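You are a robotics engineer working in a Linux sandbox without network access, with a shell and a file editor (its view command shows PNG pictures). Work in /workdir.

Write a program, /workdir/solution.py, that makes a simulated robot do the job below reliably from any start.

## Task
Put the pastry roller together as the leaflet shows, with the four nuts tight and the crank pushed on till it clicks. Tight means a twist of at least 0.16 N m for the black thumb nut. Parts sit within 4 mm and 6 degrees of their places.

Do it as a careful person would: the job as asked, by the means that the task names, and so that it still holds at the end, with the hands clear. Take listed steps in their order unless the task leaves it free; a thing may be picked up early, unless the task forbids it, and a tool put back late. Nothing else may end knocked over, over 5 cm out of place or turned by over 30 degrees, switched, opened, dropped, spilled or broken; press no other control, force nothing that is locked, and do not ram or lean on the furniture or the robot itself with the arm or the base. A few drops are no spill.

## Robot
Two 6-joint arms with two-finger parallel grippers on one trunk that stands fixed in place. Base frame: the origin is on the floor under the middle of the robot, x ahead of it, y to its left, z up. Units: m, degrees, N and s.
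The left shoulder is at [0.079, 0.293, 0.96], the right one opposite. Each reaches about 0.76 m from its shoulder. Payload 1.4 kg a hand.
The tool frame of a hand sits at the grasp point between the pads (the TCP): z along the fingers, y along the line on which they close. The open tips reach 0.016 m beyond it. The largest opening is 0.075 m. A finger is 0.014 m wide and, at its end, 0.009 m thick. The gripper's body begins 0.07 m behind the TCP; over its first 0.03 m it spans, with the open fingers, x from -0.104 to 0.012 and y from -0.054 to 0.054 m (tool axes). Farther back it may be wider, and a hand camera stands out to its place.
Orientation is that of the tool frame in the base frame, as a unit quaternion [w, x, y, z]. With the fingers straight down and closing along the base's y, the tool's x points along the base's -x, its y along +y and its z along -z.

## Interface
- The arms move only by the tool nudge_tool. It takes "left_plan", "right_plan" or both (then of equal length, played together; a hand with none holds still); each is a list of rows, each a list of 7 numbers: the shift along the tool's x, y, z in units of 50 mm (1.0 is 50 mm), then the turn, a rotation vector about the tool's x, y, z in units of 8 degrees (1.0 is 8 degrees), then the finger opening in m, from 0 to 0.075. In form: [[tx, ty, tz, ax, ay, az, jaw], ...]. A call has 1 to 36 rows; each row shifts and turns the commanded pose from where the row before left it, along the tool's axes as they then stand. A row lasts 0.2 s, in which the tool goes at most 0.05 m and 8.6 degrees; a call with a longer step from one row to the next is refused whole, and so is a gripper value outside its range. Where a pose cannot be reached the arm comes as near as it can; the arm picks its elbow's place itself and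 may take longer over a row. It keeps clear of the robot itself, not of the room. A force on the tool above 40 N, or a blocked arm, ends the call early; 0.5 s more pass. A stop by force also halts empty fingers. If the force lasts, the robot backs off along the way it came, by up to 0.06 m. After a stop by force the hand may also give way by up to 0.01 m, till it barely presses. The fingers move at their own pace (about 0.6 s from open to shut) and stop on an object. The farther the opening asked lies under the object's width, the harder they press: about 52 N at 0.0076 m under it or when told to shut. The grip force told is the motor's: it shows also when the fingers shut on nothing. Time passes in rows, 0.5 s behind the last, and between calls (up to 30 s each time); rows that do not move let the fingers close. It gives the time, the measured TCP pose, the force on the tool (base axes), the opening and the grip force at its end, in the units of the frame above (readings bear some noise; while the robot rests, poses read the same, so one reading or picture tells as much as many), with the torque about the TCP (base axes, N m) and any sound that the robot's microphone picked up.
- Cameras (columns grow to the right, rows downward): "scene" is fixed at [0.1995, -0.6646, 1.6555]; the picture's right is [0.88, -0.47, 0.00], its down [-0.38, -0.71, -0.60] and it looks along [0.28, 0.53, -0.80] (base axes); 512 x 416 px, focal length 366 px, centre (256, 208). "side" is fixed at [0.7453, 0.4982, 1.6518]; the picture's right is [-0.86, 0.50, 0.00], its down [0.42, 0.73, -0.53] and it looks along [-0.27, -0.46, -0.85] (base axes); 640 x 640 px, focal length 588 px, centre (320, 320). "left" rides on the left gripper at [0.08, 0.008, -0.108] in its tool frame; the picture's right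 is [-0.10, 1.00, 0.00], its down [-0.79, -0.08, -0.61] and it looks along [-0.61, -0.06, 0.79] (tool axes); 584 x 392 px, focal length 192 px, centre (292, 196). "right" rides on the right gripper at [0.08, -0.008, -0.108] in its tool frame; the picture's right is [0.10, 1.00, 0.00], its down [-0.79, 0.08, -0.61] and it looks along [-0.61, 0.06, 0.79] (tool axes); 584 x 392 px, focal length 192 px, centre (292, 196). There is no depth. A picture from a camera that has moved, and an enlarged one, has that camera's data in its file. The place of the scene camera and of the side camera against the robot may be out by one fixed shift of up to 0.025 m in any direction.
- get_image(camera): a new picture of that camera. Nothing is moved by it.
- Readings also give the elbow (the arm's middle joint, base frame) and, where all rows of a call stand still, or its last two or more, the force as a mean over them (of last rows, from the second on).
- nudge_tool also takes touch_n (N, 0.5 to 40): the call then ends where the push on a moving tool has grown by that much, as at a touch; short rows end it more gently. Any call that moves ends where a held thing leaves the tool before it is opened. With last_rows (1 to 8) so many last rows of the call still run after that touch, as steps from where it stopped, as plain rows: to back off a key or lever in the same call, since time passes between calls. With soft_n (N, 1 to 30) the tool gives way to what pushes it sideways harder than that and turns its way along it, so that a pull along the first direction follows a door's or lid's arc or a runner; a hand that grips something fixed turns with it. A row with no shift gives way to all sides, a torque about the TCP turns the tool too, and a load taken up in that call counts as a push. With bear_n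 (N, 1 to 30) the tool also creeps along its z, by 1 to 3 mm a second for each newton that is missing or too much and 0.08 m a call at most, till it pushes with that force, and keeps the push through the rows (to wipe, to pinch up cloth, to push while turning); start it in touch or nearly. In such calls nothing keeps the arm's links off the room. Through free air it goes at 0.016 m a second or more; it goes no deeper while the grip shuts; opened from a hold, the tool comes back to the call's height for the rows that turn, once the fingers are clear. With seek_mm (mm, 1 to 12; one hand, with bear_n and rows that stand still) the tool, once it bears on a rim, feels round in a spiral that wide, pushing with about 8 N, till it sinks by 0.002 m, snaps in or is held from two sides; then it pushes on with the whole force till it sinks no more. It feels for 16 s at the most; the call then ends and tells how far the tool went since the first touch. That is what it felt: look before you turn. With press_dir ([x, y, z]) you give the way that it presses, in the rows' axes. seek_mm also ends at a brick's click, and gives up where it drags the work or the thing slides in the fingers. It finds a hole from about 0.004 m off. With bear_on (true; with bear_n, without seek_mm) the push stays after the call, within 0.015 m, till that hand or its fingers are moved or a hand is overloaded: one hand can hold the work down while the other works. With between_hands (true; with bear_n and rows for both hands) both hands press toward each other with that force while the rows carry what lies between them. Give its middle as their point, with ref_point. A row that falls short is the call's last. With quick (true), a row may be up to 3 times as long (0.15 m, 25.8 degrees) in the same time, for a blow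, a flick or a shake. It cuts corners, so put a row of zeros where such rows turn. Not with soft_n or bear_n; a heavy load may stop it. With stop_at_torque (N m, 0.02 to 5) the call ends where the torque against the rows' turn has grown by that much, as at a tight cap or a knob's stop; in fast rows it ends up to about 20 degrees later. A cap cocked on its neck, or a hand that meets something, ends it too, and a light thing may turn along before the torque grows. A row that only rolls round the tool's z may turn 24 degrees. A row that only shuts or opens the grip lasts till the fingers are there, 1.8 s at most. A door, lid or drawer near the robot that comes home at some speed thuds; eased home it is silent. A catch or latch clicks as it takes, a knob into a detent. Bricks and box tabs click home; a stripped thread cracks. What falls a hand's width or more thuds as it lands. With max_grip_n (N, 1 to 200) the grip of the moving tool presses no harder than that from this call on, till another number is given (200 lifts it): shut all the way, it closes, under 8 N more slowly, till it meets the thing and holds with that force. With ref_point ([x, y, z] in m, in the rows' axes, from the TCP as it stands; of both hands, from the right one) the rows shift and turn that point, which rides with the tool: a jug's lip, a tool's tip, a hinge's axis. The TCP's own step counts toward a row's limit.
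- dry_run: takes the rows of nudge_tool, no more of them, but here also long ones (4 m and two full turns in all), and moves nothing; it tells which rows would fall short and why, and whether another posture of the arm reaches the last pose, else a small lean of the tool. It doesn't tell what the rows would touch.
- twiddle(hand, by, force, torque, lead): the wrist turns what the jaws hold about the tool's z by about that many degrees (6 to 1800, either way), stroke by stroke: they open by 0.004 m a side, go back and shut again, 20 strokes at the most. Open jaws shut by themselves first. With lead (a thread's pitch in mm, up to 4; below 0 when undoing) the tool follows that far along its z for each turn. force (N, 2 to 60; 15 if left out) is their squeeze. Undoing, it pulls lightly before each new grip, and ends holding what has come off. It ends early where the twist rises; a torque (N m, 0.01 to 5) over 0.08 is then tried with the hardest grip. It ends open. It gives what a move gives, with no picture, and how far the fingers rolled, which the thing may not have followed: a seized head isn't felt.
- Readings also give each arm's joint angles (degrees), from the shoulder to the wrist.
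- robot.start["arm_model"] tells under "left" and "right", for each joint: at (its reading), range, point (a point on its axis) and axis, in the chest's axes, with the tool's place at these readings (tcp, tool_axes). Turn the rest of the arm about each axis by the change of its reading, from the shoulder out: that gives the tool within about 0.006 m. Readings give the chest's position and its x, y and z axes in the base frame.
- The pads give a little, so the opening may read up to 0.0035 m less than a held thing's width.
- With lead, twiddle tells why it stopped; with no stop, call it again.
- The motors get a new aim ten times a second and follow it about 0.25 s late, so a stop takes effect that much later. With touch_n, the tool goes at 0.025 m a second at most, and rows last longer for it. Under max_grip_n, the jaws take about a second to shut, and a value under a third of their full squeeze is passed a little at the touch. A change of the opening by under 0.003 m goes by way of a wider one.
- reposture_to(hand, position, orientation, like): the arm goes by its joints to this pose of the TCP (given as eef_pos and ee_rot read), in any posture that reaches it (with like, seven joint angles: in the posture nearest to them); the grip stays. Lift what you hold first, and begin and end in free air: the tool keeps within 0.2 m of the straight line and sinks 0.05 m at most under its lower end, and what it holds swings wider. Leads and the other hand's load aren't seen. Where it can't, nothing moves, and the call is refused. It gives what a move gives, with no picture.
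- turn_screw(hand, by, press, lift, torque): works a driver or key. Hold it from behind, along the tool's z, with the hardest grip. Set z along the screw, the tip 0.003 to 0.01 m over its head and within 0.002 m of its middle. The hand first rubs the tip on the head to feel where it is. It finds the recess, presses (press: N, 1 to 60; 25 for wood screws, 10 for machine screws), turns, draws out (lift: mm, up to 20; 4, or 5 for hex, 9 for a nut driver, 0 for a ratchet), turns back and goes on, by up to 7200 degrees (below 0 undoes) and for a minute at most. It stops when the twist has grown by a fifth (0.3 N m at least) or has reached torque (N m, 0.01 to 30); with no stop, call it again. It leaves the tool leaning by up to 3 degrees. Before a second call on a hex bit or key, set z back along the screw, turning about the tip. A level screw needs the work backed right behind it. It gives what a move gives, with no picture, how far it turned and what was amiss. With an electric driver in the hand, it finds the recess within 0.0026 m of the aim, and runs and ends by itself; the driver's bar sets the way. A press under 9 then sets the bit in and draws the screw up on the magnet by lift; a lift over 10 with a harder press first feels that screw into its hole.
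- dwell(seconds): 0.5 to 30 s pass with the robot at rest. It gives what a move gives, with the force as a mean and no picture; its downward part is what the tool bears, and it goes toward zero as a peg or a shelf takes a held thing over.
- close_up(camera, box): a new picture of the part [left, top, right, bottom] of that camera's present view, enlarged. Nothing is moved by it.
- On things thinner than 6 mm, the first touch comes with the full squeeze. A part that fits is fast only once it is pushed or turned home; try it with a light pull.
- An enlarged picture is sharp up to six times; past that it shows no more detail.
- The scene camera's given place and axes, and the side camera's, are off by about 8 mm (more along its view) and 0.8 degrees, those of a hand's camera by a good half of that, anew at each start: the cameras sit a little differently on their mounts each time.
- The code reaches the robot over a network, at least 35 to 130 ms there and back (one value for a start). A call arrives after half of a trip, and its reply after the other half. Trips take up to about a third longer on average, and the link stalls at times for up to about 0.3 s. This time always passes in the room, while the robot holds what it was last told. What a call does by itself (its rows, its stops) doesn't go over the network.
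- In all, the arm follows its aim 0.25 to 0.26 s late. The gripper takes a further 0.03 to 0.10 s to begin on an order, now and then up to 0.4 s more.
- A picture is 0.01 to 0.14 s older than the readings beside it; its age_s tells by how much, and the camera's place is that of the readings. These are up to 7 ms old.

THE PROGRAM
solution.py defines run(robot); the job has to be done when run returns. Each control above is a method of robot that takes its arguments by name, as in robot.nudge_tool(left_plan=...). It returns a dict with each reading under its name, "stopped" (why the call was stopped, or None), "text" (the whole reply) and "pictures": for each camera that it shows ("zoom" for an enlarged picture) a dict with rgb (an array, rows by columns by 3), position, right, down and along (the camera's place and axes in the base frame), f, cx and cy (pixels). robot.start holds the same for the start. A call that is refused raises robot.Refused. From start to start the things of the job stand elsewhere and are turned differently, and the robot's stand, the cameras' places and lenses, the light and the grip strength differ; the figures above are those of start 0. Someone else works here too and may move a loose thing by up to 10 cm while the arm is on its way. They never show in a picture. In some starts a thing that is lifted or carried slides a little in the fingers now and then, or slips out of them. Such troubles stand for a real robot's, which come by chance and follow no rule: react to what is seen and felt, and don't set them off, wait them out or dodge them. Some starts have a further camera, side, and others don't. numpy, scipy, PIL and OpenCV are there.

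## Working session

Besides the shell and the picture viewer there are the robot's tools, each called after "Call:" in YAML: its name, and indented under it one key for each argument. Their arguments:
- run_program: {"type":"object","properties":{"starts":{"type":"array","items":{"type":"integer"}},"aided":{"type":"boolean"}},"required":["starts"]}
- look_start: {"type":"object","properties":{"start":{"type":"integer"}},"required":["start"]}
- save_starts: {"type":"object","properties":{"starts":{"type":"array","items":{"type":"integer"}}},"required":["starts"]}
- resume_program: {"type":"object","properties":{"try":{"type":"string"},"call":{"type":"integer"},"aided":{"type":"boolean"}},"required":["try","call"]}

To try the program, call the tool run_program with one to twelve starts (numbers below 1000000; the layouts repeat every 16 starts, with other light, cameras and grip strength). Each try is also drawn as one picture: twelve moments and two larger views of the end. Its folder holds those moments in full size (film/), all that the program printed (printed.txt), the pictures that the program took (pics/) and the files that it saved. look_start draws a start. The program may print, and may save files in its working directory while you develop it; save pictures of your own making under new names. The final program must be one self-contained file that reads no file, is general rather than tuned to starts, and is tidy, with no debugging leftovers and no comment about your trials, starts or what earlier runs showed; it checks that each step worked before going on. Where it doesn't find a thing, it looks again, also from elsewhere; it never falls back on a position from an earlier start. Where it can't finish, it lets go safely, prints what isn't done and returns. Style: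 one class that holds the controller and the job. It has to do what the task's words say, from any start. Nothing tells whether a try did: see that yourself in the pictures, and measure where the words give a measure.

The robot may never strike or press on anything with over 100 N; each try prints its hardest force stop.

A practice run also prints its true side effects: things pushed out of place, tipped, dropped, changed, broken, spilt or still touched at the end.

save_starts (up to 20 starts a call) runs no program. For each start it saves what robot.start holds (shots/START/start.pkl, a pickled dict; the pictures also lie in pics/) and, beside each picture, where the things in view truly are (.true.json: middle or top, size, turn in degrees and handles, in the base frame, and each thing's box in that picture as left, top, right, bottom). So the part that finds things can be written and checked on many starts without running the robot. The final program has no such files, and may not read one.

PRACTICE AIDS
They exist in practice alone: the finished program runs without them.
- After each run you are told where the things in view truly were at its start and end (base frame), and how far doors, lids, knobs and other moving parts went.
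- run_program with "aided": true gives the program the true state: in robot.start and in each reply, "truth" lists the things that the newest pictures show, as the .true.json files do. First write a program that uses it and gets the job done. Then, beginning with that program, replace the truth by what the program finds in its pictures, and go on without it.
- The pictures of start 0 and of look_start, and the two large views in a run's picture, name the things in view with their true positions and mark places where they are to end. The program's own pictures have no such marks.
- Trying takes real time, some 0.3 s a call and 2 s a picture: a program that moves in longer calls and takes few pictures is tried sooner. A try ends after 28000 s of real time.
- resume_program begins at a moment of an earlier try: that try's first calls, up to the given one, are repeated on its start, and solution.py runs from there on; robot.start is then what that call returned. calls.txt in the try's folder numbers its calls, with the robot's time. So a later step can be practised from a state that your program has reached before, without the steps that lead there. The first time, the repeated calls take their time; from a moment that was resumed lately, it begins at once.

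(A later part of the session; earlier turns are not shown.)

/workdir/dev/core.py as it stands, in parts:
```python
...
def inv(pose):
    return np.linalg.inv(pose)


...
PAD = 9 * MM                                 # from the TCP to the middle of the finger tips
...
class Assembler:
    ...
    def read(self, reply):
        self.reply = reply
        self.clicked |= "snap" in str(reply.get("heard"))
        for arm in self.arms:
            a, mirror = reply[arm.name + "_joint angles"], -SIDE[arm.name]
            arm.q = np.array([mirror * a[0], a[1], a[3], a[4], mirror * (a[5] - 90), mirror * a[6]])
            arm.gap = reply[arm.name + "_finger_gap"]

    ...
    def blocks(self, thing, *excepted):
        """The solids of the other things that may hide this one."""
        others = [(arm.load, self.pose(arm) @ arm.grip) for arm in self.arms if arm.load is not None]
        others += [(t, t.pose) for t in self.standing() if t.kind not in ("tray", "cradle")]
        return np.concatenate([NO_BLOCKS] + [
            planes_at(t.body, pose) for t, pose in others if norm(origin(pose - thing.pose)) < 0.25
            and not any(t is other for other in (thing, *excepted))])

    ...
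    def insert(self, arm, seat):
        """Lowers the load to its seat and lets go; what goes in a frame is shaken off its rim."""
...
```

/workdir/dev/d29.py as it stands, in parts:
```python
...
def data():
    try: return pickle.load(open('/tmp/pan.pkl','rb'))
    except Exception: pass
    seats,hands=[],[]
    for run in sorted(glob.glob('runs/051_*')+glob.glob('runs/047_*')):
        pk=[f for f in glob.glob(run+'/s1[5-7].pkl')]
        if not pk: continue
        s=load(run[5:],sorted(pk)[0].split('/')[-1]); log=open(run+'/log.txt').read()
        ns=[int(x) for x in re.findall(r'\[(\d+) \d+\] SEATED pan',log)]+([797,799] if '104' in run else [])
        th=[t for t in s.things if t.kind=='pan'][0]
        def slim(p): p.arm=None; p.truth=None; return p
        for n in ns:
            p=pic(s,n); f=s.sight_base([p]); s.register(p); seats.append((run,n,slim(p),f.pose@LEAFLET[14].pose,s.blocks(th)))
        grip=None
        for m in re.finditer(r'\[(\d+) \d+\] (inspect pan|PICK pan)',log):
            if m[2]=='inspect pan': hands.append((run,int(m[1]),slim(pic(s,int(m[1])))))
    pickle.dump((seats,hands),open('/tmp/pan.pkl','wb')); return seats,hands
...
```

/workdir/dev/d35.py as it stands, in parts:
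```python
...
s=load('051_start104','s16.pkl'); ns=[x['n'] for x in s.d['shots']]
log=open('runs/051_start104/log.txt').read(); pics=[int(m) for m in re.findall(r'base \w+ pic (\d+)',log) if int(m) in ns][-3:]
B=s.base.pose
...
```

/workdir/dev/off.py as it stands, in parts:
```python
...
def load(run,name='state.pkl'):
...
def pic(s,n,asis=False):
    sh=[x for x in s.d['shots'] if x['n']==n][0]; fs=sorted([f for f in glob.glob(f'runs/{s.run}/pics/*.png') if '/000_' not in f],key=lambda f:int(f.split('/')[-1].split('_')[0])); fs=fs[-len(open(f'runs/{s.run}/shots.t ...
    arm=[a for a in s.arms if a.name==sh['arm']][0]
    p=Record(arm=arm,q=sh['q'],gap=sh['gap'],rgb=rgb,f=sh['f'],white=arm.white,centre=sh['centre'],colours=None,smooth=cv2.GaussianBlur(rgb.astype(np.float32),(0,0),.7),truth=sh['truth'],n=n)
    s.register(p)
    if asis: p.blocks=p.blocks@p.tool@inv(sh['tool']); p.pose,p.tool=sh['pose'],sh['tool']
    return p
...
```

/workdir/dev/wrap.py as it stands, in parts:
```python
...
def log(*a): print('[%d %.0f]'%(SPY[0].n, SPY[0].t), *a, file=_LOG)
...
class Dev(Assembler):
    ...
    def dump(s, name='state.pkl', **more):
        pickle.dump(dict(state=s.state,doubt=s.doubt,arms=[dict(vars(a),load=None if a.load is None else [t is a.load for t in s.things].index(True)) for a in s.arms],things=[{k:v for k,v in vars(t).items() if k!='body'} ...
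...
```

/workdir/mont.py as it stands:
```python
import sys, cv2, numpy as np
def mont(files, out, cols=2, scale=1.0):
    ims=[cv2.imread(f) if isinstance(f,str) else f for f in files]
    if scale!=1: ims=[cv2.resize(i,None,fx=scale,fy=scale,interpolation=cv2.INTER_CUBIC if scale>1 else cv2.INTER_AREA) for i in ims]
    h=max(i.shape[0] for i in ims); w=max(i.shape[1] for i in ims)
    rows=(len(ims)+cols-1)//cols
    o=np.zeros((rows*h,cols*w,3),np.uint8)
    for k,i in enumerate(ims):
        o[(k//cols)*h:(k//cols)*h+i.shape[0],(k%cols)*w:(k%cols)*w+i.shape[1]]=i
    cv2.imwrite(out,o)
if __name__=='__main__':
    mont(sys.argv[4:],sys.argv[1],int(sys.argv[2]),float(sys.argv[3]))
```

View /tmp/m.png

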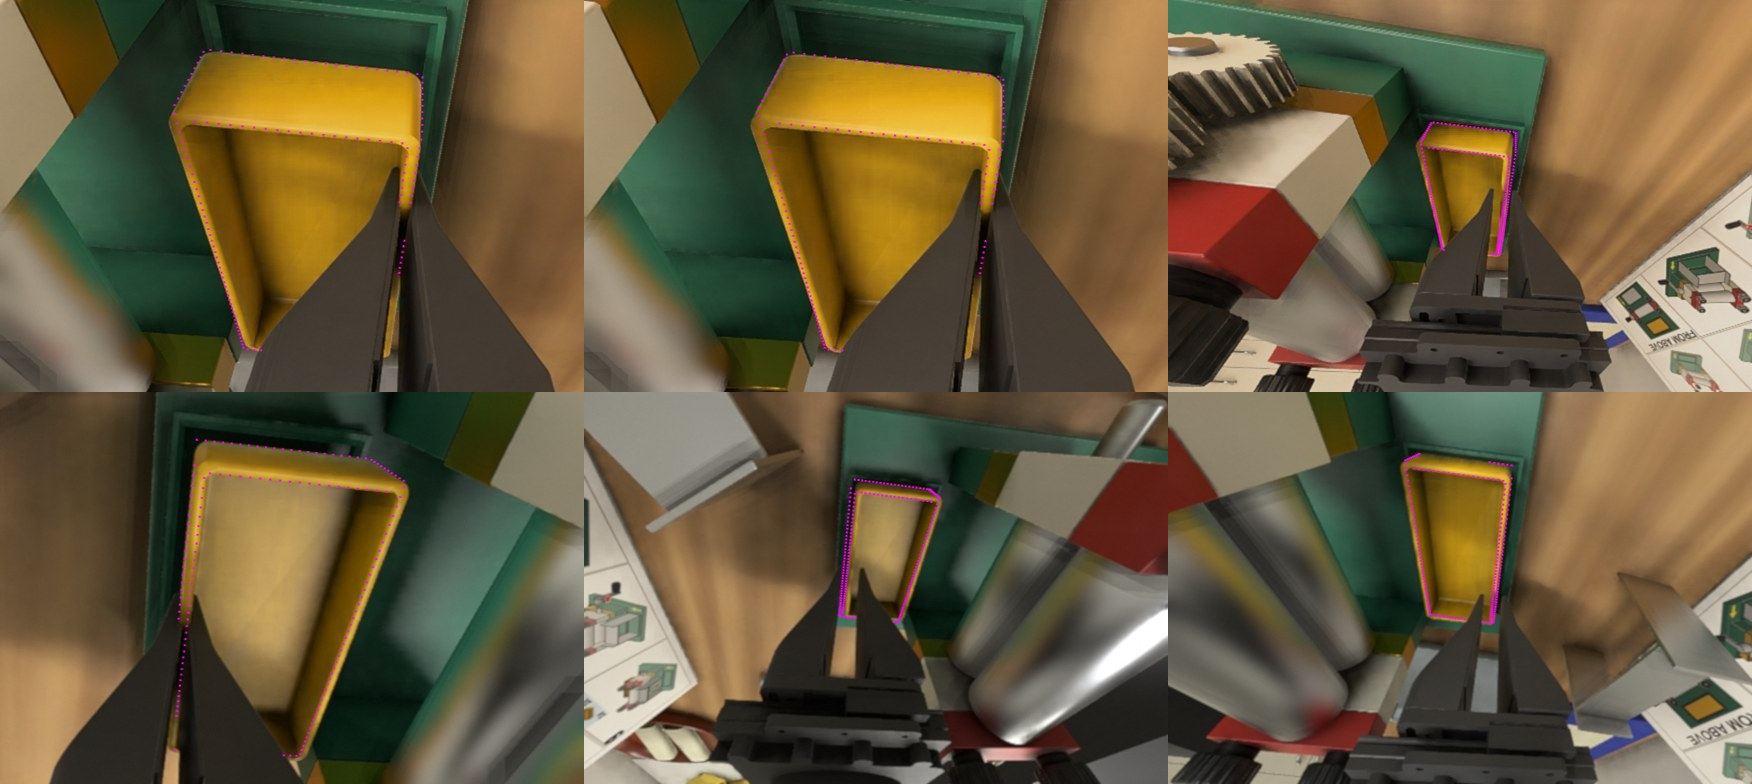

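```bash
cd /workdir && awk '/STEP 14 /,/STEP 15/' runs/055_start130/log.txt | cut -c1-170; echo ----141; awk '/STEP 8 /,/STEP 10/' runs/055_start141/log.txt | grep -v "\] base " | cut -c1-170
```

```text
[706 1626] STEP 14 pan
[709 1634] sight pan pic 709 merit 0.67 score 0.67 share 0.94 moved [-2.4  0.7 -0.4  1.8 -0.4 -0.1] 
[709 1634] sight feed table pic 709 merit 0.61 score 0.63 share 0.61 moved [ 0.3 -0.3 -4.6 -0.8 -0.3 -0.4] 
[709 1634] PICK pan right cost 4.1 skew 0 gap 23 tool [ 463.9 -356.4  772.3  -90.3  172.4] grip [ 1.2 25.5 24.9]
[710 1639]   settle 1 [ -1.5  -2.4 -14.8   1.9   0.3  -0. ] -> [-0.3  0.9  1.9  0.1  0.2 -0.2]
[712 1641]   settle 1 [ 0.2  3.6  2.  -0.4  0.1 -0. ] -> [ 0.2 -3.  -2.   0.1  0.  -0.1]
[713 1641]   settle 1 [ 0.2 -3.  -2.   0.1  0.  -0.1] -> [ 0.1 -1.6 -0.4  0.3  0.   0. ]
[714 1643]   shut 1.5
[716 1644] inspect pan pic 716 merit 0.72 score 0.72 share 0.74 gap 1.5 moved [ 0.  -0.4  0.7 -0.8  0.6 -0.1] 
[719 1657] inspect pan pic 719 merit 0.76 score 0.76 share 0.73 gap 1.5 moved [ 0.8 -0.1 -1.1 -0.1 -5.8  0.5] 
[720 1657] SWAY [ 1.9  1.3 -2.  -0.   0.7  0.5]
[722 1660] base right pic 722 score 0.49 share 0.30 innov [-1.1  0.3  1.6  0.   0.   0. ] -> [ 425.54 -124.47  742.68  -76.68] 
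[723 1660]     glide True off [ 3.9 -0.1 14.8 -2.3 -1.  -0.8] F [4.8, 0.5, -0.6]
[724 1662]     glide True off [ 1.7  0.5  7.3 -0.7  0.1 -0.2] F [1.3, 0.6, 0.4]
[726 1663]   settle 4 [-0.6 -5.5  5.5  1.9 -5.5  1.4] -> [-0.8 -0.2  2.5  0.   0.  -0.1]
[727 1663] inspect pan pic 727 merit 0.77 score 0.77 share 0.73 gap 1.5 moved [ 0.3  0.2 -0.8 -0.1 -1.3 -0.4] 
[728 1663] base right pic 728 score 0.47 share 0.26 innov [0.1 1.  1.9 0.2 0.  0.1] -> [ 425.65 -124.46  742.84  -76.65] 
[729 1665]   ENTER True aim [ 0. 78. 15. -0.  0.] at [-0.  81.9 22.4 -0.1  0.8] F [-0.59  0.56  1.8 ]
[730 1668]   ENTER True aim [ 0.  75.6 15.  -0.   0. ] at [-0.  76.3 18.1 -0.1  0.2] F [ 0.31 -1.31 -0.5 ]
[731 1668]   ENTER True aim [ 0.  75.6 15.  -0.   0. ] at [-0.  76.3 18.1 -0.1  0.2] F [ 0.77 -1.52  1.4 ]
[734 1672]     glide True off [ 3.   1.1  6.  -0.7  0.7  0. ] F [4.1, 0.2, 3.6]
[735 1673]     glide True off [ 1.9  2.4  5.  -0.7  0.6 -0.2] F [3.1, 0.3, 6.3]
[736 1674]     glide True off [ 1.6  2.   4.8 -0.6  0.5 -0.3] F [-2.7, -0.1, 4.5]
[736 1674]   settle 3 [ 4.5  2.6 -4.8 -0.5  0.8 -0.1] -> [ 2.7  1.9 -4.3 -0.6  0.5 -0.3]
[736 1674]   release pan [-1.7 80.9 21.3  0.2  1. ]
[738 1677]     glide True off [ -3.6  -2.6 -16.6   1.7   0.    0.4] F [-1.6, -0.4, -1.4]
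[739 1677] base right pic 739 score 0.45 share 0.28 innov [-0.1 -0.5  0.9 -0.2  0.1  0.1] -> [ 425.65 -124.41  742.86  -76.61] 
[739 1677] SEATED pan [ 1.2  0.5  1.7 -1.   0.5 -0.4] merits [0.76]
[739 1677] DUMP 15
[739 1677] STEP 15 feed table
----141
[274 482] STEP 8 cap
[277 495] sight cap pic 277 merit 0.79 score 0.79 share 1.00 moved [ 1.3  4.4 -1.3 -0.5 -0.1 -0.3] 
[277 495] PICK cap right cost 11.1 skew 0 gap 42 tool [ 613.4 -219.9  764.1   78.3  156.4] grip [  0.  -10.6  23.8]
[278 498]   settle 1 [  9.6   2.6 -11.3   0.3  -0.4   0. ] -> [ 0.7 -1.  -1.4  0.  -0.3 -0. ]
[280 500]   settle 1 [ 1.   0.9 -2.2 -0.7  0.1 -0.8] -> [-1.5 -2.   2.6  0.6 -0.   0.5]
[281 501]   settle 1 [-1.5 -2.   2.6  0.6 -0.   0.5] -> [-0.3  0.2  0.9 -0.   0.1  0.1]
[282 502]   shut 20.8
[284 504] inspect cap pic 284 merit 0.83 score 0.86 share 0.59 gap 20.8 moved [ 0.6 -0.1 -1.3  0.1 -0.3  0.1] 
[287 516] inspect cap pic 287 merit 0.70 score 0.86 share 0.59 gap 20.8 moved [-0.1  0.2 -0.1  0.1 -0.   0.3] 
[289 518]   settle 1 [ 2.8 -0.2 -8.5  0.1 -0.3  0.4] -> [ 0.2 -0.5 -0.9  0.1 -0.1  0.2]
[290 518] inspect cap pic 290 merit 0.66 score 0.83 share 0.60 gap 20.8 moved [ 0.2 -0.  -0.1  0.2 -0.1  0.1] 
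[294 521]   settle 3 [ 0.6 -1.5 -1.2  0.2 -0.2  0.3] -> [-0.6  0.  -0.6 -0.1  0.  -0.2]
[295 521] inspect cap pic 295 merit 0.66 score 0.84 share 0.60 gap 20.8 moved [-0.1  0.   0.1  0.2  0.   0.1] 
[298 523]   settle 2 [-1.   1.9  0.5  0.5  0.2 -0. ] -> [-0.8 -0.8  1.1 -0.2 -0.1 -0.1]
[299 523] inspect cap pic 299 merit 0.65 score 0.83 share 0.60 gap 20.8 moved [-0.1 -0.  -0.   0.1  0.2 -0. ] 
[301 524]   settle 1 [-1.9 -2.7  0.1 -0.2 -0.1 -0.4] -> [-1.1 -0.5  0.6 -0.1 -0.1 -0.1]
[302 526]   ENTER True aim [ 70.  -0. 138.  -0.   0.] at [ 69.   -0.9 137.5  -0.    0.2] F [-1.54 -0.77 -0.1 ]
[303 526]   ENTER True aim [ 70.   -0.  133.5  -0.    0. ] at [ 69.8  -0.9 133.4  -0.1   0.2] F [ 0.1  0.4 -0. ]
[304 527]   down 0 [-0.15 -1.03 -0.02] -> [-0.15 -1.03 -0.02] F [0.2, 0.3, 0.5]
[304 527]   release cap [ 68.7  -1.6 133.7  -0.1   0.1]
[307 530] SEATED cap [ 0.1 -0.1 16.2 -2.3  0.6  0.3] merits [0.39 0.69 0.74 0.75]
[307 530] PRESS
[308 532]   shut 0.0
[311 536]     glide True off [ 3.2  1.   6.   0.7  0.1 -0.4] F [-1.5, -0.8, -0.5]
[314 538]   settle 4 [-0.4  2.1  2.1 -0.5 -0.2  0.4] -> [-1.  -0.2 -0.1  0.1 -0.2  0.1]
[315 541]     glide True off [ 1.4  1.  28.7  1.6  0.5 -0.5] F [-2.6, -1.3, 13.3]
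[316 542]     glide True off [ 1.7  0.7  8.6  1.1  0.3 -0.6] F [-1.8, -0.3, -1.0]
[318 544] SEATED cap [-0.2 -1.9 16.3 -0.5  3.9 -0.7] merits [0.22 0.48 0.55 0.58]
[318 544] PRESS
[319 547]   shut 0.0
[323 550]   settle 2 [ 2.1  4.1  9.8 -1.5 -0.3  0.9] -> [-0.2 -1.   1.6  0.   0.2  0. ]
[324 552]     glide True off [ 0.4  0.  30.4  1.7 -0.5 -0.2] F [-0.7, -2.2, 15.0]
[325 554]     glide True off [-0.3 -0.8  9.3  1.1 -0.3 -0.3] F [-2.7, -1.0, -0.8]
[327 555] SEATED cap [ 0.5  0.3 13.5  1.1  3.2 -0.8] merits [0.31 0.48 0.54 0.48]
[327 555] SETBACK the cap does not sit at its place
[333 570] search cap 3
[333 570] REFIND cap [ 480.5 -149.6  870.3   27.2    3.4] -> [ 479.  -152.   871.6   27.9    9.9] 
[333 570] STEP 8 cap
[337 610] sight cap pic 337 merit 0.78 score 0.78 share 1.00 moved [ 0.6  1.3 -0.5 -1.1 -0.8  0.3] 
[337 610] PICK cap right cost 20.1 skew 8 gap 43 tool [ 481.7 -149.3  898.9  -61.8  178.9] grip [-0. -0. 28.]
[338 614]   settle 1 [  0.5   1.9 -15.6  -0.9   6.4   0.4] -> [ 0.2 -0.5 -3.1  0.2  0.2 -0. ]
[339 615]   settle 0 [-0.5  0.9  0.3  0.  -0.1 -0. ] -> [-0.5  0.9  0.3  0.  -0.1 -0. ]
[339 615]   settle 0 [-0.5  0.9  0.3  0.  -0.1 -0. ] -> [-0.5  0.9  0.3  0.  -0.1 -0. ]
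[340 617]   shut 21.7
[342 618] inspect cap pic 342 merit 0.74 score 0.85 share 0.85 gap 21.1 moved [ 2.5 -0.4  0.8 -1.2 -1.4  0.5] 
[344 620] inspect cap pic 344 merit 0.75 score 0.86 share 0.85 gap 21.1 moved [-0.  -0.2 -0.  -1.1  0.2 -0.1] 
[348 623]   settle 3 [ 3.9  0.1 -5.7 -1.6  0.4  0.2] -> [ 0.2  0.5 -0.2 -0.1  0.2  0.1]
[349 623] inspect cap pic 349 merit 0.75 score 0.86 share 0.85 gap 21.1 moved [-0.  -0.  -0.1  0.   0.2 -0.1] 
[351 625]   ENTER True aim [ 70.   0. 138.  -0.   0.] at [ 71.2   0.3 140.7  -0.1   0.2] F [ 1.29 -0.35  0.3 ]
[352 626]   ENTER True aim [ 70.    0.  133.4  -0.    0. ] at [ 70.6   0.4 136.   -0.1   0.1] F [-0.79  0.64  0.1 ]
[353 627]   down 0 [0.72 0.77 2.66] -> [0.72 0.77 2.66] F [-0.5, -0.6, 0.1]
[353 627]   release cap [ 70.5  -0.2 135.8  -0.1   0.3]
[356 629] SEATED cap [ 0.9  0.3 -0.8  0.   0.  -0. ] merits [0.72 0.65 0.52 0.38]
[356 629] DUMP 9
[356 629] STEP 9 cap
[359 662] sight cap pic 359 merit 0.05 score 0.08 share 1.00 moved [-11.7   4.3   0.9  -0.7  -0.2   0.4] FAILED
[359 662] SETBACK the cap is not where it was
[365 678] search cap 3 [672.2  21.8 736.1  10.9   2. ] 0.73
[365 678] REFIND cap [603.  -25.3 742.2   4.3   1.1] -> [667.9  20.9 739.    9.8   1.3] 
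[365 678] STEP 9 cap
[369 719] sight cap pic 369 merit 0.77 score 0.78 share 1.00 moved [ 1.7 -1.  -2.8  0.   1.2 -0.2] 
[369 719] PICK cap left cost 26.8 skew 45 gap 71 tool [659.9  51.5 761.1 144.5 134.8] grip [ 0.  34.4 21.9]
[371 722]     glide True off [-2.   2.2 -6.2  0.2  0.5 -0.3] F [-4.5, 1.8, 0.4]
[372 723]     glide True off [ 0.3 -0.1  5.3  0.  -0.1  0.4] F [-0.2, 1.4, -1.2]
[372 723]   settle 3 [-5.5 -7.3 -7.3 -0.5  0.4  0.8] -> [-4.   0.1 -3.5  0.  -0.1  0.4]
[374 725]   settle 1 [-1.4 -1.8 -0.9 -0.  -0.1  0.1] -> [ 2.4  1.   0.3 -0.1  0.3 -0.2]
[374 725]   settle 0 [ 2.4  1.   0.3 -0.1  0.3 -0.2] -> [ 2.4  1.   0.3 -0.1  0.3 -0.2]
[375 727]   shut 21.1
[378 730] inspect cap pic 378 merit 0.82 score 0.82 share 0.92 gap 21.1 moved [-6.9  0.4  3.1  0.1 -0.2  0.4] 
[380 736] inspect cap pic 380 merit 0.71 score 0.86 share 0.88 gap 21.0 moved [-1.   0.   1.5  0.1 -0.3 -0.1] 
[383 738]   settle 2 [-7.9  1.  -3.8 -0.1  0.5  0.1] -> [-0.6  0.5  0.1 -0.  -0.2 -0.1]
[384 738] inspect cap pic 384 merit 0.70 score 0.84 share 0.89 gap 21.0 moved [-0.9  0.   1.2  0.1  0.9 -0.1] 
[386 739]     glide True off [ 0.1 -2.4  5.7  0.3 -0.8  0.2] F [1.6, -2.2, -0.7]
[387 740]     glide True off [-1.5  1.  -5.6 -0.1  0.4 -0. ] F [-1.0, 2.3, 0.2]
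[389 742]   settle 4 [-1.6 -0.3  1.9  0.   0.8 -0.1] -> [-3.  -1.6 -0.7  0.2 -0.4  0.1]
[390 742] inspect cap pic 390 merit 0.74 score 0.86 share 0.86 gap 21.0 moved [-0.7 -0.1  0.8 -0.1  0.3  0.2] 
[393 744]   settle 2 [-2.9 -1.1  0.   0.1 -0.1  0.1] -> [ 1.2 -0.6  0.6 -0.1  0.1  0. ]
[394 744] inspect cap pic 394 merit 0.74 score 0.86 share 0.86 gap 21.0 moved [-0.3 -0.1  0.5 -0.1  0.   0.1] 
[396 746]   ENTER True aim [-70.   0. 138.   0.   0.] at [-69.7  -3.1 142.2  -0.    0.9] F [0.5  0.53 1.2 ]
[397 747]   ENTER True aim [-70.   0. 133.   0.   0.] at [-68.6  -4.4 141.2   0.1   1.4] F [-0.57  5.38  3.1 ]
[397 747]     glide True off [ 3.  -2.9  7.  -0.1 -1.4  0.1] F [-3.0, 4.5, 3.1]
[398 749]   ENTER True aim [-70.2   1.9 138.    0.    0. ] at [-69.5  -1.7 141.6  -0.1   0.8] F [ 0.39 -0.54  0.1 ]
[399 750]   ENTER True aim [-70.2   1.9 133.    0.    0. ] at [-68.3  -3.6 140.8   0.    1.5] F [-0.72 -0.08  1.5 ]
[399 750]     glide True off [ 3.9 -3.5  6.6 -0.  -1.5  0. ] F [-0.6, -0.4, 1.5]
[400 752]   ENTER True aim [-71.4   3.7 138.    0.    0. ] at [-68.9   0.6 142.5   0.3   0.7] F [-0.78 -1.06  1.1 ]
[401 754]   ENTER True aim [-71.5   1.3 138.    0.    0. ] at [-68.7  -2.3 141.    0.3   0.6] F [-0.68 -0.21  0.3 ]
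[402 755]   ENTER True aim [-71.5   1.3 133.    0.    0. ] at [-68.9  -4.3 140.1   0.4   1.3] F [0.37 0.48 2.4 ]
[402 755]     glide True off [ 4.4 -3.6  6.1 -0.5 -1.3 -0. ] F [0.1, 0.6, 2.4]
[404 756] inspect cap pic 404 merit 0.74 score 0.85 share 0.86 gap 21.0 moved [-0.2 -0.1  0.3 -0.  -0.   0.1] 
[408 759]   settle 3 [ 3.1  1.   3.7 -0.4  0.   0.1] -> [ 0.2  0.4  0.7 -0.   0.   0. ]
[409 759] inspect cap pic 409 merit 0.75 score 0.88 share 0.73 gap 20.6 moved [-0.2 -0.   0.4 -0.   0.1  0.1] 
[411 761]   ENTER True aim [-71.1   5.  138.    0.    0. ] at [-70.1   2.9 142.    0.1   0.3] F [-0.26  0.36  1.1 ]
[412 762]   ENTER True aim [-71.1   5.  133.    0.    0. ] at [-69.9  -0.1 142.6   0.1   1.2] F [-0.17  0.76  1.9 ]
[412 762]     glide True off [ 3.2 -3.7  8.7 -0.2 -1.2  0.1] F [-0.5, 0.6, 1.9]
[413 764]   ENTER True aim [-73.9   2.2 138.    0.    0. ] at [-72.8   0.  142.8   0.1   0.5] F [ 0.31 -0.27 -0.5 ]
[414 766]   ENTER True aim [-69.    0.9 138.    0.    0. ] at [-70.6  -2.  141.9  -0.2   0.5] F [ 0.43 -0.46  1.2 ]
[415 767]   ENTER True aim [-69.    0.9 133.    0.    0. ] at [-69.4  -3.4 140.2  -0.1   0.8] F [ 0.21 -0.45  0.4 ]
[415 767]     glide True off [ 1.7 -3.7  6.5  0.2 -0.8 -0.1] F [0.4, -0.3, 0.4]
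[416 769]   ENTER True aim [-70.4   5.6 138.    0.    0. ] at [-69.9   3.5 143.    0.1   0.5] F [-0.31  0.05  0.7 ]
[417 772]   ENTER True aim [-71.6  -0.4 138.    0.    0. ] at [-70.4  -3.1 141.3   0.1   0.7] F [ 0.35 -2.11  0.3 ]
[418 772]   ENTER True aim [-71.6  -0.4 133.    0.    0. ] at [-70.7  -4.4 141.3   0.1   1.2] F [-0.34  0.63  0.5 ]
[418 772]     glide True off [ 2.4 -2.7  7.3 -0.1 -1.2  0. ] F [-0.6, 0.4, 0.5]
[419 775]   ENTER True aim [-67.6   3.7 138.    0.    0. ] at [-68.4   1.  142.6   0.2   0.8] F [ 0.34 -0.86  0.1 ]
[421 776] inspect cap pic 421 merit 0.80 score 0.90 share 0.71 gap 20.6 moved [ 0.1 -0.   0.   0.  -0.1 -0.1] 
[426 780]   settle 4 [-2.   2.7  0.1 -0.2 -0.6 -0.4] -> [ 3.4 -0.4  1.2  0.2  0.4 -0. ]
[427 780] inspect cap pic 427 merit 0.79 score 0.92 share 0.65 gap 20.6 moved [-0.1 -0.  -0.   0.  -0.1  0. ] 
[429 781]   settle 1 [ 2.2 -0.7  0.8  0.1  0.3  0. ] -> [-0.   0.2 -0.9 -0.2  0.3  0.1]
[430 781] inspect cap pic 430 merit 0.76 score 0.88 share 0.73 gap 20.6 moved [-0.1  0.   0.2 -0.   0.1  0. ] 
[432 783]   ENTER True aim [-73.2   4.  138.    0.    0. ] at [-73.3   1.9 143.2  -0.2   0.6] F [-0.04  0.36  1.  ]
[433 786]   ENTER True aim [-68.2  -1.1 138.    0.    0. ] at [-69.8  -3.6 142.   -0.2   0.6] F [-0.51 -0.98  1.2 ]
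[434 786]   ENTER True aim [-68.2  -1.1 133.    0.    0. ] at [-69.7  -5.4 140.   -0.2   1. ] F [-0.3   0.72  1.  ]
[434 786]     glide True off [ 0.7 -4.   6.2  0.1 -1.   0.2] F [-0.6, 0.5, 1.0]
[435 789]   ENTER True aim [-67.8   6.2 138.    0.    0. ] at [-68.9   3.7 142.9  -0.2   0.8] F [-0.54  0.05  0.8 ]
[436 791]   ENTER True aim [-72.5   0.4 138.    0.    0. ] at [-72.3  -2.1 142.1  -0.4   0.7] F [-0.28 -0.76  0.4 ]
[437 792]   ENTER True aim [-72.5   0.4 133.    0.    0. ] at [-71.8  -4.2 141.6  -0.3   1.4] F [-0.01 -0.23  1.5 ]
[437 792]     glide True off [ 2.7 -3.3  7.5  0.  -1.3  0.4] F [0.1, -0.2, 1.5]
[438 794]   ENTER True aim [-65.4   1.6 138.    0.    0. ] at [-66.8  -2.3 141.9   0.1   0.7] F [-0.16 -1.61  0.5 ]
[439 795]   ENTER True aim [-65.4   1.6 133.    0.    0. ] at [-66.6  -3.9 140.1   0.1   1.2] F [-0.87 -1.24  0.6 ]
[439 795]     glide True off [ 1.2 -5.   6.2 -0.1 -1.2  0. ] F [-0.2, -1.5, 0.6]
[440 797]   ENTER True aim [-71.6   7.  138.    0.    0. ] at [-70.7   4.8 142.   -0.1   0.6] F [-0.49  0.14  0.8 ]
[441 798]   ENTER True aim [-71.6   7.  133.    0.    0. ] at [-70.5   1.2 143.3  -0.1   1.7] F [ 0.52 -0.95  2.4 ]
[441 798]     glide True off [ 3.5 -4.1  9.  -0.  -1.7  0.1] F [0.9, -0.6, 2.4]
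[442 799] SETBACK the cap does not go in
[444 811]   release cap [-168.1   40.4    2.5  -27.7    0.2]
[446 813]     glide True off [-0.7 -3.   4.1  0.1 -0.7  0.3] F [1.7, -1.9, -1.4]
[447 813] sight cap pic 447 merit 0.58 score 0.74 share 1.00 moved [-2.5 -0.3 -4.9  0.   0.1 -2.2] 
[447 813] STEP 9 cap
[451 832] sight cap pic 451 merit 0.76 score 0.76 share 1.00 moved [-0.2  4.7 -0.5 -0.5  0.1  0. ] 
[451 832] sight nut pic 451 merit 0.58 score 0.66 share 1.00 moved [-1.7 -7.6 -0.1 -0.   0.1 -0. ] 
[451 832] PICK cap right cost 5.7 skew 0 gap 42 tool [ 247.6 -220.4  766.8  -92.1  179.5] grip [-0.  -0.  24.5]
[452 836]   settle 1 [  2.    0.4 -13.8  -0.1  -0.8  -0.2] -> [ 0.9 -1.3  0.2  0.5  0.2 -0.2]
[453 837]   settle 0 [ 0.4 -0.3  0.4  0.2  0.3  0.1] -> [ 0.4 -0.3  0.4  0.2  0.3  0.1]
[453 837]   settle 0 [ 0.4 -0.3  0.4  0.2  0.3  0.1] -> [ 0.4 -0.3  0.4  0.2  0.3  0.1]
[454 838]   shut 20.9
[456 840] inspect cap pic 456 merit 0.69 score 0.79 share 0.76 gap 20.9 moved [-1.7  0.  -0.6  0.3 -0.7 -0.2] 
[458 845] inspect cap pic 458 merit 0.73 score 0.85 share 0.77 gap 20.9 moved [-0.1  0.   0.1  0.1 -0.4  0.1] 
[460 846]   settle 1 [-0.7  1.1 -8.   0.  -0.8  0.3] -> [ 0.1  0.1  0.7  0.2 -0.5  0.3]
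[461 846] inspect cap pic 461 merit 0.74 score 0.86 share 0.77 gap 20.9 moved [-0.   0.   0.   0.8  0.2  0. ] 
[463 848]   ENTER True aim [-70.   0. 138.  -0.   0.] at [-69.1   0.7 137.8   0.3   0.2] F [ 0.93 -0.38  0.3 ]
[464 848]   ENTER True aim [-70.   0. 133.  -0.   0.] at [-69.8   0.8 132.5   0.3   0.1] F [ 1.29 -0.56 -0.6 ]
[465 849]   down 0 [0.51 1.11 0.17] -> [0.51 1.11 0.17] F [-0.2, -1.0, -0.1]
[465 849]   release cap [-69.2   0.4 133.4   0.4   0.4]
[468 852] SEATED cap [ 0.2  0.4 -0.2 -0.  -0.7 -0.3] merits [0.77 0.72 0.6  0.53]
[468 852] DUMP 10
[468 852] STEP 10 nut
```

```bash
cd /workdir && for k in 128 129; do echo ---$k; awk '/STEP 4 /,/STEP 6/' runs/055_start$k/log.txt | grep -v "\] base \|settle" | cut -c1-170; done; ls runs/055_start133 | grep -v "^o0\|pkl"
```

```text
---128
[176 376] STEP 4 long roller
[179 392] sight long roller pic 179 merit 0.70 score 0.70 share 1.00 moved [-1.4 -1.7  1.4  0.  -1.7 -0.1] 
[179 392] sight short roller pic 179 merit 0.59 score 0.59 share 0.74 moved [-0.1 -2.9  0.6  0.  -1.1 -0.5] 
[179 392] PICK long roller right cost 19.4 skew 0 gap 59 tool [ 386.9 -468.1  773.7  100.3  168.6] grip [-19.2   1.2   8.8]
[183 400]   shut 38.4
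[184 401]     glide True off [ -5.3   3.7 -10.5   1.1   0.6  -0.1] F [-0.2, 0.2, -6.1]
[185 401] inspect long roller pic 185 merit 0.63 score 0.63 share 1.00 gap 38.4 moved [ 0.7 -0.1 -0.3 -0.   0.  -0.1] 
[188 414]   release long roller [-173.8  -53.2   24.5  -82.9    7.5]
[191 418]     glide True off [ 1.   1.6  5.5  0.8 -0.3 -0.1] F [-1.9, -1.1, -1.7]
[192 418] sight long roller pic 192 merit 0.52 score 0.57 share 1.00 moved [-0.7  5.2 -5.8  0.  -0.6 -0.1] 
[196 432] sight long roller pic 196 merit 0.59 score 0.73 share 0.93 moved [ 3.7 -0.2 -5.3  0.   0.5  0.2] 
[196 432] sight nut pic 196 merit 0.71 score 0.72 share 1.00 moved [ 3.7 -6.6 -0.8 -0.   0.5  0. ] 
[196 432] PICK long roller right cost 10.1 skew 0 gap 59 tool [ 589.2 -102.6  765.4   86.2  159. ] grip [14.3  1.1  8.6]
[200 438]   shut 38.2
[201 439]     glide True off [-11.7  -3.1 -22.    2.7  -1.   -1.2] F [0.2, 0.1, -4.3]
[202 439] inspect long roller pic 202 merit 0.62 score 0.72 share 0.96 gap 38.2 moved [ 0.6 -0.2  1.3  0.2 -0.2  0.6] 
[204 446] inspect long roller pic 204 merit 0.73 score 0.76 share 0.98 gap 38.2 moved [-0.   0.1  0.  -0.   0.  -0.1] 
[208 450] inspect long roller pic 208 merit 0.66 score 0.77 share 0.96 gap 38.2 moved [ 0.  -0.  -0.2  0.  -0.   0. ] 
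[211 452] inspect long roller pic 211 merit 0.68 score 0.78 share 0.96 gap 38.2 moved [-0.  0.  0. -0.  0. -0.] 
[213 454]   ENTER True aim [ 0.   0.  87.  -0.  22.5] at [-0.5 -1.3 88.5  0.1 22.6] F [-0.32  0.96 -2.5 ]
[214 455]   ENTER True aim [ 0.   0.  82.  -0.  22.5] at [-1.4 -1.1 83.5  0.  22.5] F [-1.16 -1.26 -3.4 ]
[214 455] FORCED roller
[215 456]   release long roller [ 4.1 -0.9 77.5  0.1 22.4]
[219 461] SEATED long roller [ 3.   0.   1.4  0.  -0.4  0.1] merits [0.61]
[219 461] DUMP 5
[219 461] STEP 5 middle bearing
[223 475] sight middle bearing pic 223 merit 0.74 score 0.84 share 1.00 moved [-4.1 -2.1 -0.2 -0.3  0.9  0.3] 
[223 475] PICK middle bearing left cost 6.1 skew 0 gap 42 tool [ 530.1  400.3  774.4 -175.2  149.7] grip [ 0.   4.5 35.8]
[226 481]   shut 21.7
[228 482] inspect middle bearing pic 228 merit 0.68 score 0.85 share 1.00 gap 21.7 moved [-4.4 -0.1 -2.1 -0.3 -0.1 -0.5] 
[230 489] inspect middle bearing pic 230 merit 0.66 score 0.83 share 1.00 gap 21.7 moved [-0.1 -0.1  0.2  0.2  0.1 -0.3] 
[234 492] inspect middle bearing pic 234 merit 0.65 score 0.82 share 1.00 gap 21.7 moved [ 0.  -0.   0.   0.1  0.   0.1] 
[236 494]   ENTER True aim [  70.   -0.  138. -180.    0.] at [  70.9    0.7  132.6 -179.9    0.6] F [ 0.29  0.94 -0.2 ]
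[237 495]   ENTER True aim [  70.   -0.  133. -180.    0.] at [  70.6    0.9  128.7 -179.9    0.5] F [-0.18  0.68  0.6 ]
[237 495] FORCED block
[238 497]     glide True off [-0.1  0.   7.   0.3  0.1 -0.4] F [0.4, -0.1, 5.8]
[238 497]   down 0 [-0.13  0.02  7.  ] -> [-0.13  0.02  7.  ] F [0.4, -0.1, 5.8]
[238 497]   release middle bearing [  67.7    0.2   91.3 -179.8    0.5]
[240 500]     glide True off [ 0.5 -1.6 -5.5  0.1 -0.1  0. ] F [-1.7, 2.0, 0.6]
[241 500] SEATED middle bearing [-0.9  0.8 16.7 -0.3  2.4 -0.2] merits [0.24 0.31 0.71 0.7  0.58 0.39]
[241 500] PRESS
[242 503]   shut 0.2
[245 508]     glide True off [ 1.5 -3.2 26.1 -1.6 -0.8  0.3] F [-3.2, 3.1, 9.5]
[246 510]     glide True off [ 0.3 -0.9  8.8 -0.6 -0.1  0.4] F [-2.2, 0.7, -1.1]
[248 511] SEATED middle bearing [-0.6  0.2 17.2  0.6  2.4 -0.1] merits [0.37 0.63 0.78 0.79 0.77 0.51]
[248 511] PRESS
[249 514]   shut 0.0
[253 518]     glide True off [ 2.  -2.5  6.6 -1.1 -0.4  0. ] F [2.3, -4.0, 0.8]
[255 519]     glide True off [-1.3  1.3 -6.9  0.7  0.7 -0.4] F [-1.0, 3.4, -0.2]
[256 521]     glide True off [ 0.9 -4.2 27.5 -1.5 -1.1 -0. ] F [-2.1, 2.2, 10.0]
[259 525] SEATED middle bearing [-0.6  0.  17.2  0.8  2.3 -0.1] merits [0.36 0.6  0.78 0.79 0.77 0.35]
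[259 525] SETBACK the middle bearing does not sit at its place
[266 546] search middle bearing 3
[266 546] REFIND middle bearing [ 347.2 -143.7  831.3  173.1    2.5] -> [ 346.  -143.8  833.2  172.7    2.4] 
[266 546] STEP 5 middle bearing
[269 569] sight middle bearing pic 269 merit 0.74 score 0.76 share 0.93 moved [-0.9  0.  -1.1 -0.2  0.1  0.7] 
[269 569] PICK middle bearing right cost 6.7 skew 0 gap 42 tool [ 345.5 -143.3  869.1  -96.6  177.6] grip [ 0.  0. 37.]
[272 576]   shut 21.4
[275 579] inspect middle bearing pic 275 merit 0.65 score 0.77 share 0.89 gap 21.4 moved [ 0.1 -0.1  0.5  0.  -0.4  0.6] 
[277 581] inspect middle bearing pic 277 merit 0.68 score 0.80 share 0.89 gap 21.4 moved [ 0.1 -0.  -0.2  0.3  0.1  0.1] 
[280 582] inspect middle bearing pic 280 merit 0.69 score 0.82 share 0.89 gap 21.4 moved [-0.   0.   0.   0.2 -0.   0. ] 
[282 584]   ENTER True aim [ 70.   0. 138.  -0.   0.] at [ 69.6   0.4 137.7  -0.1   0.1] F [ 0.36 -0.46 -0.2 ]
[283 585]   ENTER True aim [ 70.   0. 133.  -0.   0.] at [ 69.6   0.3 132.   -0.1   0.1] F [-0.35 -0.45  0.2 ]
[284 587]   down 0 [-1.11 -0.16 -0.95] -> [-1.11 -0.16 -0.95] F [-0.3, -0.8, 0.0]
[284 587]   release middle bearing [71.2  0.8 75.8 -0.1  0.4]
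[287 590] SEATED middle bearing [ 1.   0.2  1.4 -0.  -0.2  0. ] merits [0.78 0.78 0.65 0.49 0.29 0.32]
[287 590] DUMP 6
[287 590] STEP 6 middle bearing
---129
[166 324] STEP 4 long roller
[170 338] sight long roller pic 170 merit 0.59 score 0.63 share 0.94 moved [-4.7 -2.7  2.4 -0.  -1.   0.1] 
[170 338] sight short roller pic 170 merit 0.61 score 0.62 share 0.73 moved [-3.8 -2.3  1.5  0.   0.6  0.4] 
[170 338] PICK long roller right cost 7.1 skew 0 gap 59 tool [ 330.8 -377.4  775.9  -88.4  163.9] grip [-0.7  1.1  8.6]
[174 345]   shut 38.2
[175 347]     glide True off [-0.8  0.9 -5.5 -0.4 -0.4  0.1] F [-0.1, 0.7, -5.2]
[176 347] inspect long roller pic 176 merit 0.58 score 0.62 share 0.90 gap 38.2 moved [ 1.2 -0.2  0.3  0.1 -1.5  0.3] 
[178 353] inspect long roller pic 178 merit 0.62 score 0.69 share 0.90 gap 38.2 moved [-0.2 -0.  -1.  -0.   1.2 -0.2] 
[183 357] inspect long roller pic 183 merit 0.59 score 0.68 share 0.88 gap 38.2 moved [-0.  -0.  -0.1  0.  -0.1  0.1] 
[189 361] inspect long roller pic 189 merit 0.60 score 0.69 share 0.90 gap 38.2 moved [ 0.  -0.   0.   0.   0.1  0. ] 
[192 363] inspect long roller pic 192 merit 0.57 score 0.67 share 0.93 gap 38.2 moved [-0.   0.1  0.1 -0.   0.  -0.1] 
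[194 365]   ENTER True aim [ 0.  -0.  87.   0.  22.5] at [-0.   0.7 89.3 -0.2 22.4] F [-0.9   1.09 -3.2 ]
[195 366]   ENTER True aim [ 0.  -0.  82.   0.  22.5] at [ 0.2  0.3 84.3 -0.3 22.3] F [ 0.21 -0.61 -4.7 ]
[195 366] FORCED roller
[196 367]   release long roller [ 4.3  0.5 76.5 -0.3 22.6]
[200 372] SEATED long roller [ 2.2  0.4  1.1  0.   0.1 -0.2] merits [0.46]
[200 372] DUMP 5
[200 372] STEP 5 middle bearing
[204 387] sight middle bearing pic 204 merit 0.64 score 0.71 share 1.00 moved [-3.7  4.1 -1.1 -0.3 -0.7 -0.5] 
[204 387] sight nut pic 204 merit 0.00 score 0.00 share 0.00 moved [ 0.  0.  0. -0.  0. -0.] FAILED
[204 387] PICK middle bearing left cost 10.0 skew 0 gap 42 tool [ 493.9  233.5  781.  -151.4  134.2] grip [ 0.   6.4 38.4]
[207 392]   shut 21.5
[209 393] inspect middle bearing pic 209 merit 0.62 score 0.77 share 1.00 gap 21.5 moved [-1.6 -0.   0.2 -0.2  0.3  0.1] 
[211 399] inspect middle bearing pic 211 merit 0.78 score 0.81 share 1.00 gap 21.5 moved [-0.1  0.  -0.4  0.  -0.6 -0. ] 
[214 400] inspect middle bearing pic 214 merit 0.77 score 0.79 share 1.00 gap 21.5 moved [ 0.1 -0.  -0.1 -0.1 -0.   0. ] 
[220 404] inspect middle bearing pic 220 merit 0.79 score 0.80 share 1.00 gap 21.5 moved [ 0.   0.  -0.1 -0.  -0.  -0. ] 
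[222 406]   ENTER True aim [  70.   -0.  138. -180.    0.] at [ 70.8   1.2 141.9 179.8   0.5] F [ 3.3   0.49 -0.01]
[223 407]   ENTER True aim [  70.   -0.  133. -180.    0.] at [ 70.6  -0.1 136.3 179.7   0.3] F [ 0.7 -1.  -0.4]
[223 407] FORCED block
[224 409]   release middle bearing [ 68.6   3.   80.3 180.    0.8]
[226 412]     glide True off [ 1.5 -0.  11.   0.4 -0.7 -0.7] F [0.3, -0.9, -1.2]
[227 412] SEATED middle bearing [-0.5 -0.6  1.1 -0.2  0.2 -0.1] merits [0.66 0.66 0.33 0.31 0.27 0.29]
[227 412] DUMP 6
[227 412] STEP 6 middle bearing
calls.txt
film
film.png
joints.txt
log.txt
pics
printed.txt
shots.txt
solution.py
```

```bash
cd /workdir && cat > dev/d38.py <<'EOF'
import sys; sys.path.insert(0,'dev')
from off import *
import re,os
D=[]
for r in sorted(glob.glob('runs/05[145]_start*')):
    run=r.split('/')[1]
    if not os.path.exists(r+'/s15.pkl'): continue
    L=open(r+'/log.txt').read(); L=L[:L.index('DUMP 15')]
    picks=list(re.finditer(r'PICK pan (\w+)',L)); a=picks[-1].group(1); tail=L[picks[-1].start():]
    ins=[(int(n),float(g)) for n,g in re.findall(r'inspect pan pic (\d+).*gap ([\d.]+)',tail)]
    seatn=int(re.findall(r'base \w+ pic (\d+)',tail)[-1])
    s=load(run,'s15.pkl'); arm=[x for x in s.arms if x.name==a][0]; G=arm.grip
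    ny=G[:3,1]*np.sign(G[1,1]); wall=(inv(G)@[0,0,PAD,1])[:3]*1e3
    print(run,a,ins,'yaw %.1f roll %.1f'%tuple(np.degrees([ny[0],ny[2]])),'pad in pan',wall)
    def lean(p): 
        d=dict(vars(p)); d.pop('arm'); d.pop('truth'); return d
    D.append(dict(run=run,G=G,hand=[lean(pic(s,n,True)) for n,_ in ins],seat=lean(pic(s,seatn)),base=s.base.pose,gap=ins[-1][1],blocks=s.blocks([t for t in s.things if t.kind=='pan'][0])))
pickle.dump(D,open('/tmp/pan.pkl','wb'))
EOF
export OMP_NUM_THREADS=1; python3 dev/d38.py
```

```text
051_start100 right [(807, 1.9), (809, 1.7), (813, 1.7)] yaw 0.5 roll -1.1 pad in pan [  1.32 -25.09  16.06]
051_start104 right [(831, 1.5), (833, 1.5)] yaw -0.0 roll -0.6 pad in pan [ 1.23 25.2  23.46]
051_start105 right [(757, 1.7), (759, 1.7), (762, 1.7)] yaw -0.2 roll 0.2 pad in pan [ 3.14 25.71 13.62]
051_start107 left [(738, 1.9), (742, 1.9), (745, 1.9), (749, 1.9)] yaw -0.7 roll 2.5 pad in pan [ -1.93 -25.09  18.5 ]
051_start108 right [(699, 52.7), (701, 52.7), (705, 52.7), (708, 52.7)] yaw -0.0 roll 0.0 pad in pan [-19.36   0.25  22.75]
051_start93 right [(733, 1.4), (735, 1.4), (740, 1.4)] yaw -0.1 roll 0.6 pad in pan [  0.09 -25.53  16.22]
051_start94 right [(695, 1.5), (698, 1.5), (701, 1.5)] yaw -0.0 roll 0.5 pad in pan [ 1.74 25.51 15.48]
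051_start95 right [(942, 1.9), (944, 1.9), (947, 1.9), (950, 1.9)] yaw -0.5 roll 0.3 pad in pan [22.25 25.21 15.15]
051_start96 right [(797, 1.6), (799, 1.6), (802, 1.6)] yaw 0.2 roll 1.5 pad in pan [ 0.74 25.45 19.47]
051_start97 left [(769, 1.7), (771, 1.7), (776, 1.7), (783, 1.7)] yaw -0.4 roll 0.6 pad in pan [-1.09 25.68 22.55]
051_start98 right [(748, 1.5), (750, 1.5), (756, 1.5)] yaw -0.2 roll 0.3 pad in pan [ -3.2  -25.59  16.02]
054_start121 right [(903, 1.4), (905, 1.4), (908, 1.4)] yaw -0.2 roll 0.1 pad in pan [ 1.63 25.53 15.73]
054_start122 right [(1028, 1.3), (1031, 1.3), (1035, 1.3)] yaw -0.1 roll -1.4 pad in pan [19.46 25.07 26.31]
054_start123 left [(688, 2.1), (690, 2.1), (693, 2.1)] yaw 0.5 roll -0.0 pad in pan [  1.94 -25.76  19.35]
054_start127 right [(770, 1.5), (772, 1.5), (775, 1.5)] yaw 0.5 roll -1.2 pad in pan [20.9  25.36 27.04]
055_start128 right [(772, 1.3), (774, 1.3), (777, 1.3), (780, 1.3)] yaw -0.2 roll 1.0 pad in pan [-0.12 25.84 17.6 ]
055_start129 left [(716, 2.2), (718, 1.6), (722, 1.6)] yaw -0.1 roll 1.5 pad in pan [-0.45 25.2  23.56]
055_start130 right [(716, 1.5), (719, 1.5), (727, 1.5)] yaw 0.2 roll -1.0 pad in pan [-0.23 25.58 14.82]
055_start131 right [(755, 1.4), (758, 1.4)] yaw 0.1 roll -0.2 pad in pan [ 1.63 24.06 15.91]
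055_start132 right [(687, 1.5), (689, 1.5), (692, 1.5)] yaw 0.8 roll -1.4 pad in pan [-20.28 -24.85  17.72]
055_start133 right [(718, 1.5), (720, 1.5), (723, 1.5)] yaw -1.1 roll 0.8 pad in pan [-23.76  25.61  17.59]
055_start134 right [(818, 1.6), (820, 1.6), (823, 1.6)] yaw 0.0 roll 0.1 pad in pan [ -1.37 -25.62  17.67]
055_start135 right [(738, 1.3), (740, 1.3), (744, 1.3)] yaw -0.1 roll -1.5 pad in pan [-16.44 -24.87  18.11]
055_start136 right [(706, 1.7), (708, 1.7)] yaw -0.1 roll -1.5 pad in pan [ 1.66 25.3  18.53]
055_start140 right [(720, 52.4), (722, 52.4)] yaw -0.3 roll -1.2 pad in pan [-0.65 -0.61 23.85]
055_start141 right [(888, 1.5), (890, 1.5), (893, 1.5)] yaw -0.0 roll -0.7 pad in pan [ -2.67 -25.29  22.18]
055_start142 right [(730, 1.8), (733, 1.8), (736, 1.8)] yaw -0.1 roll 0.3 pad in pan [ 0.38 25.46 15.94]
```

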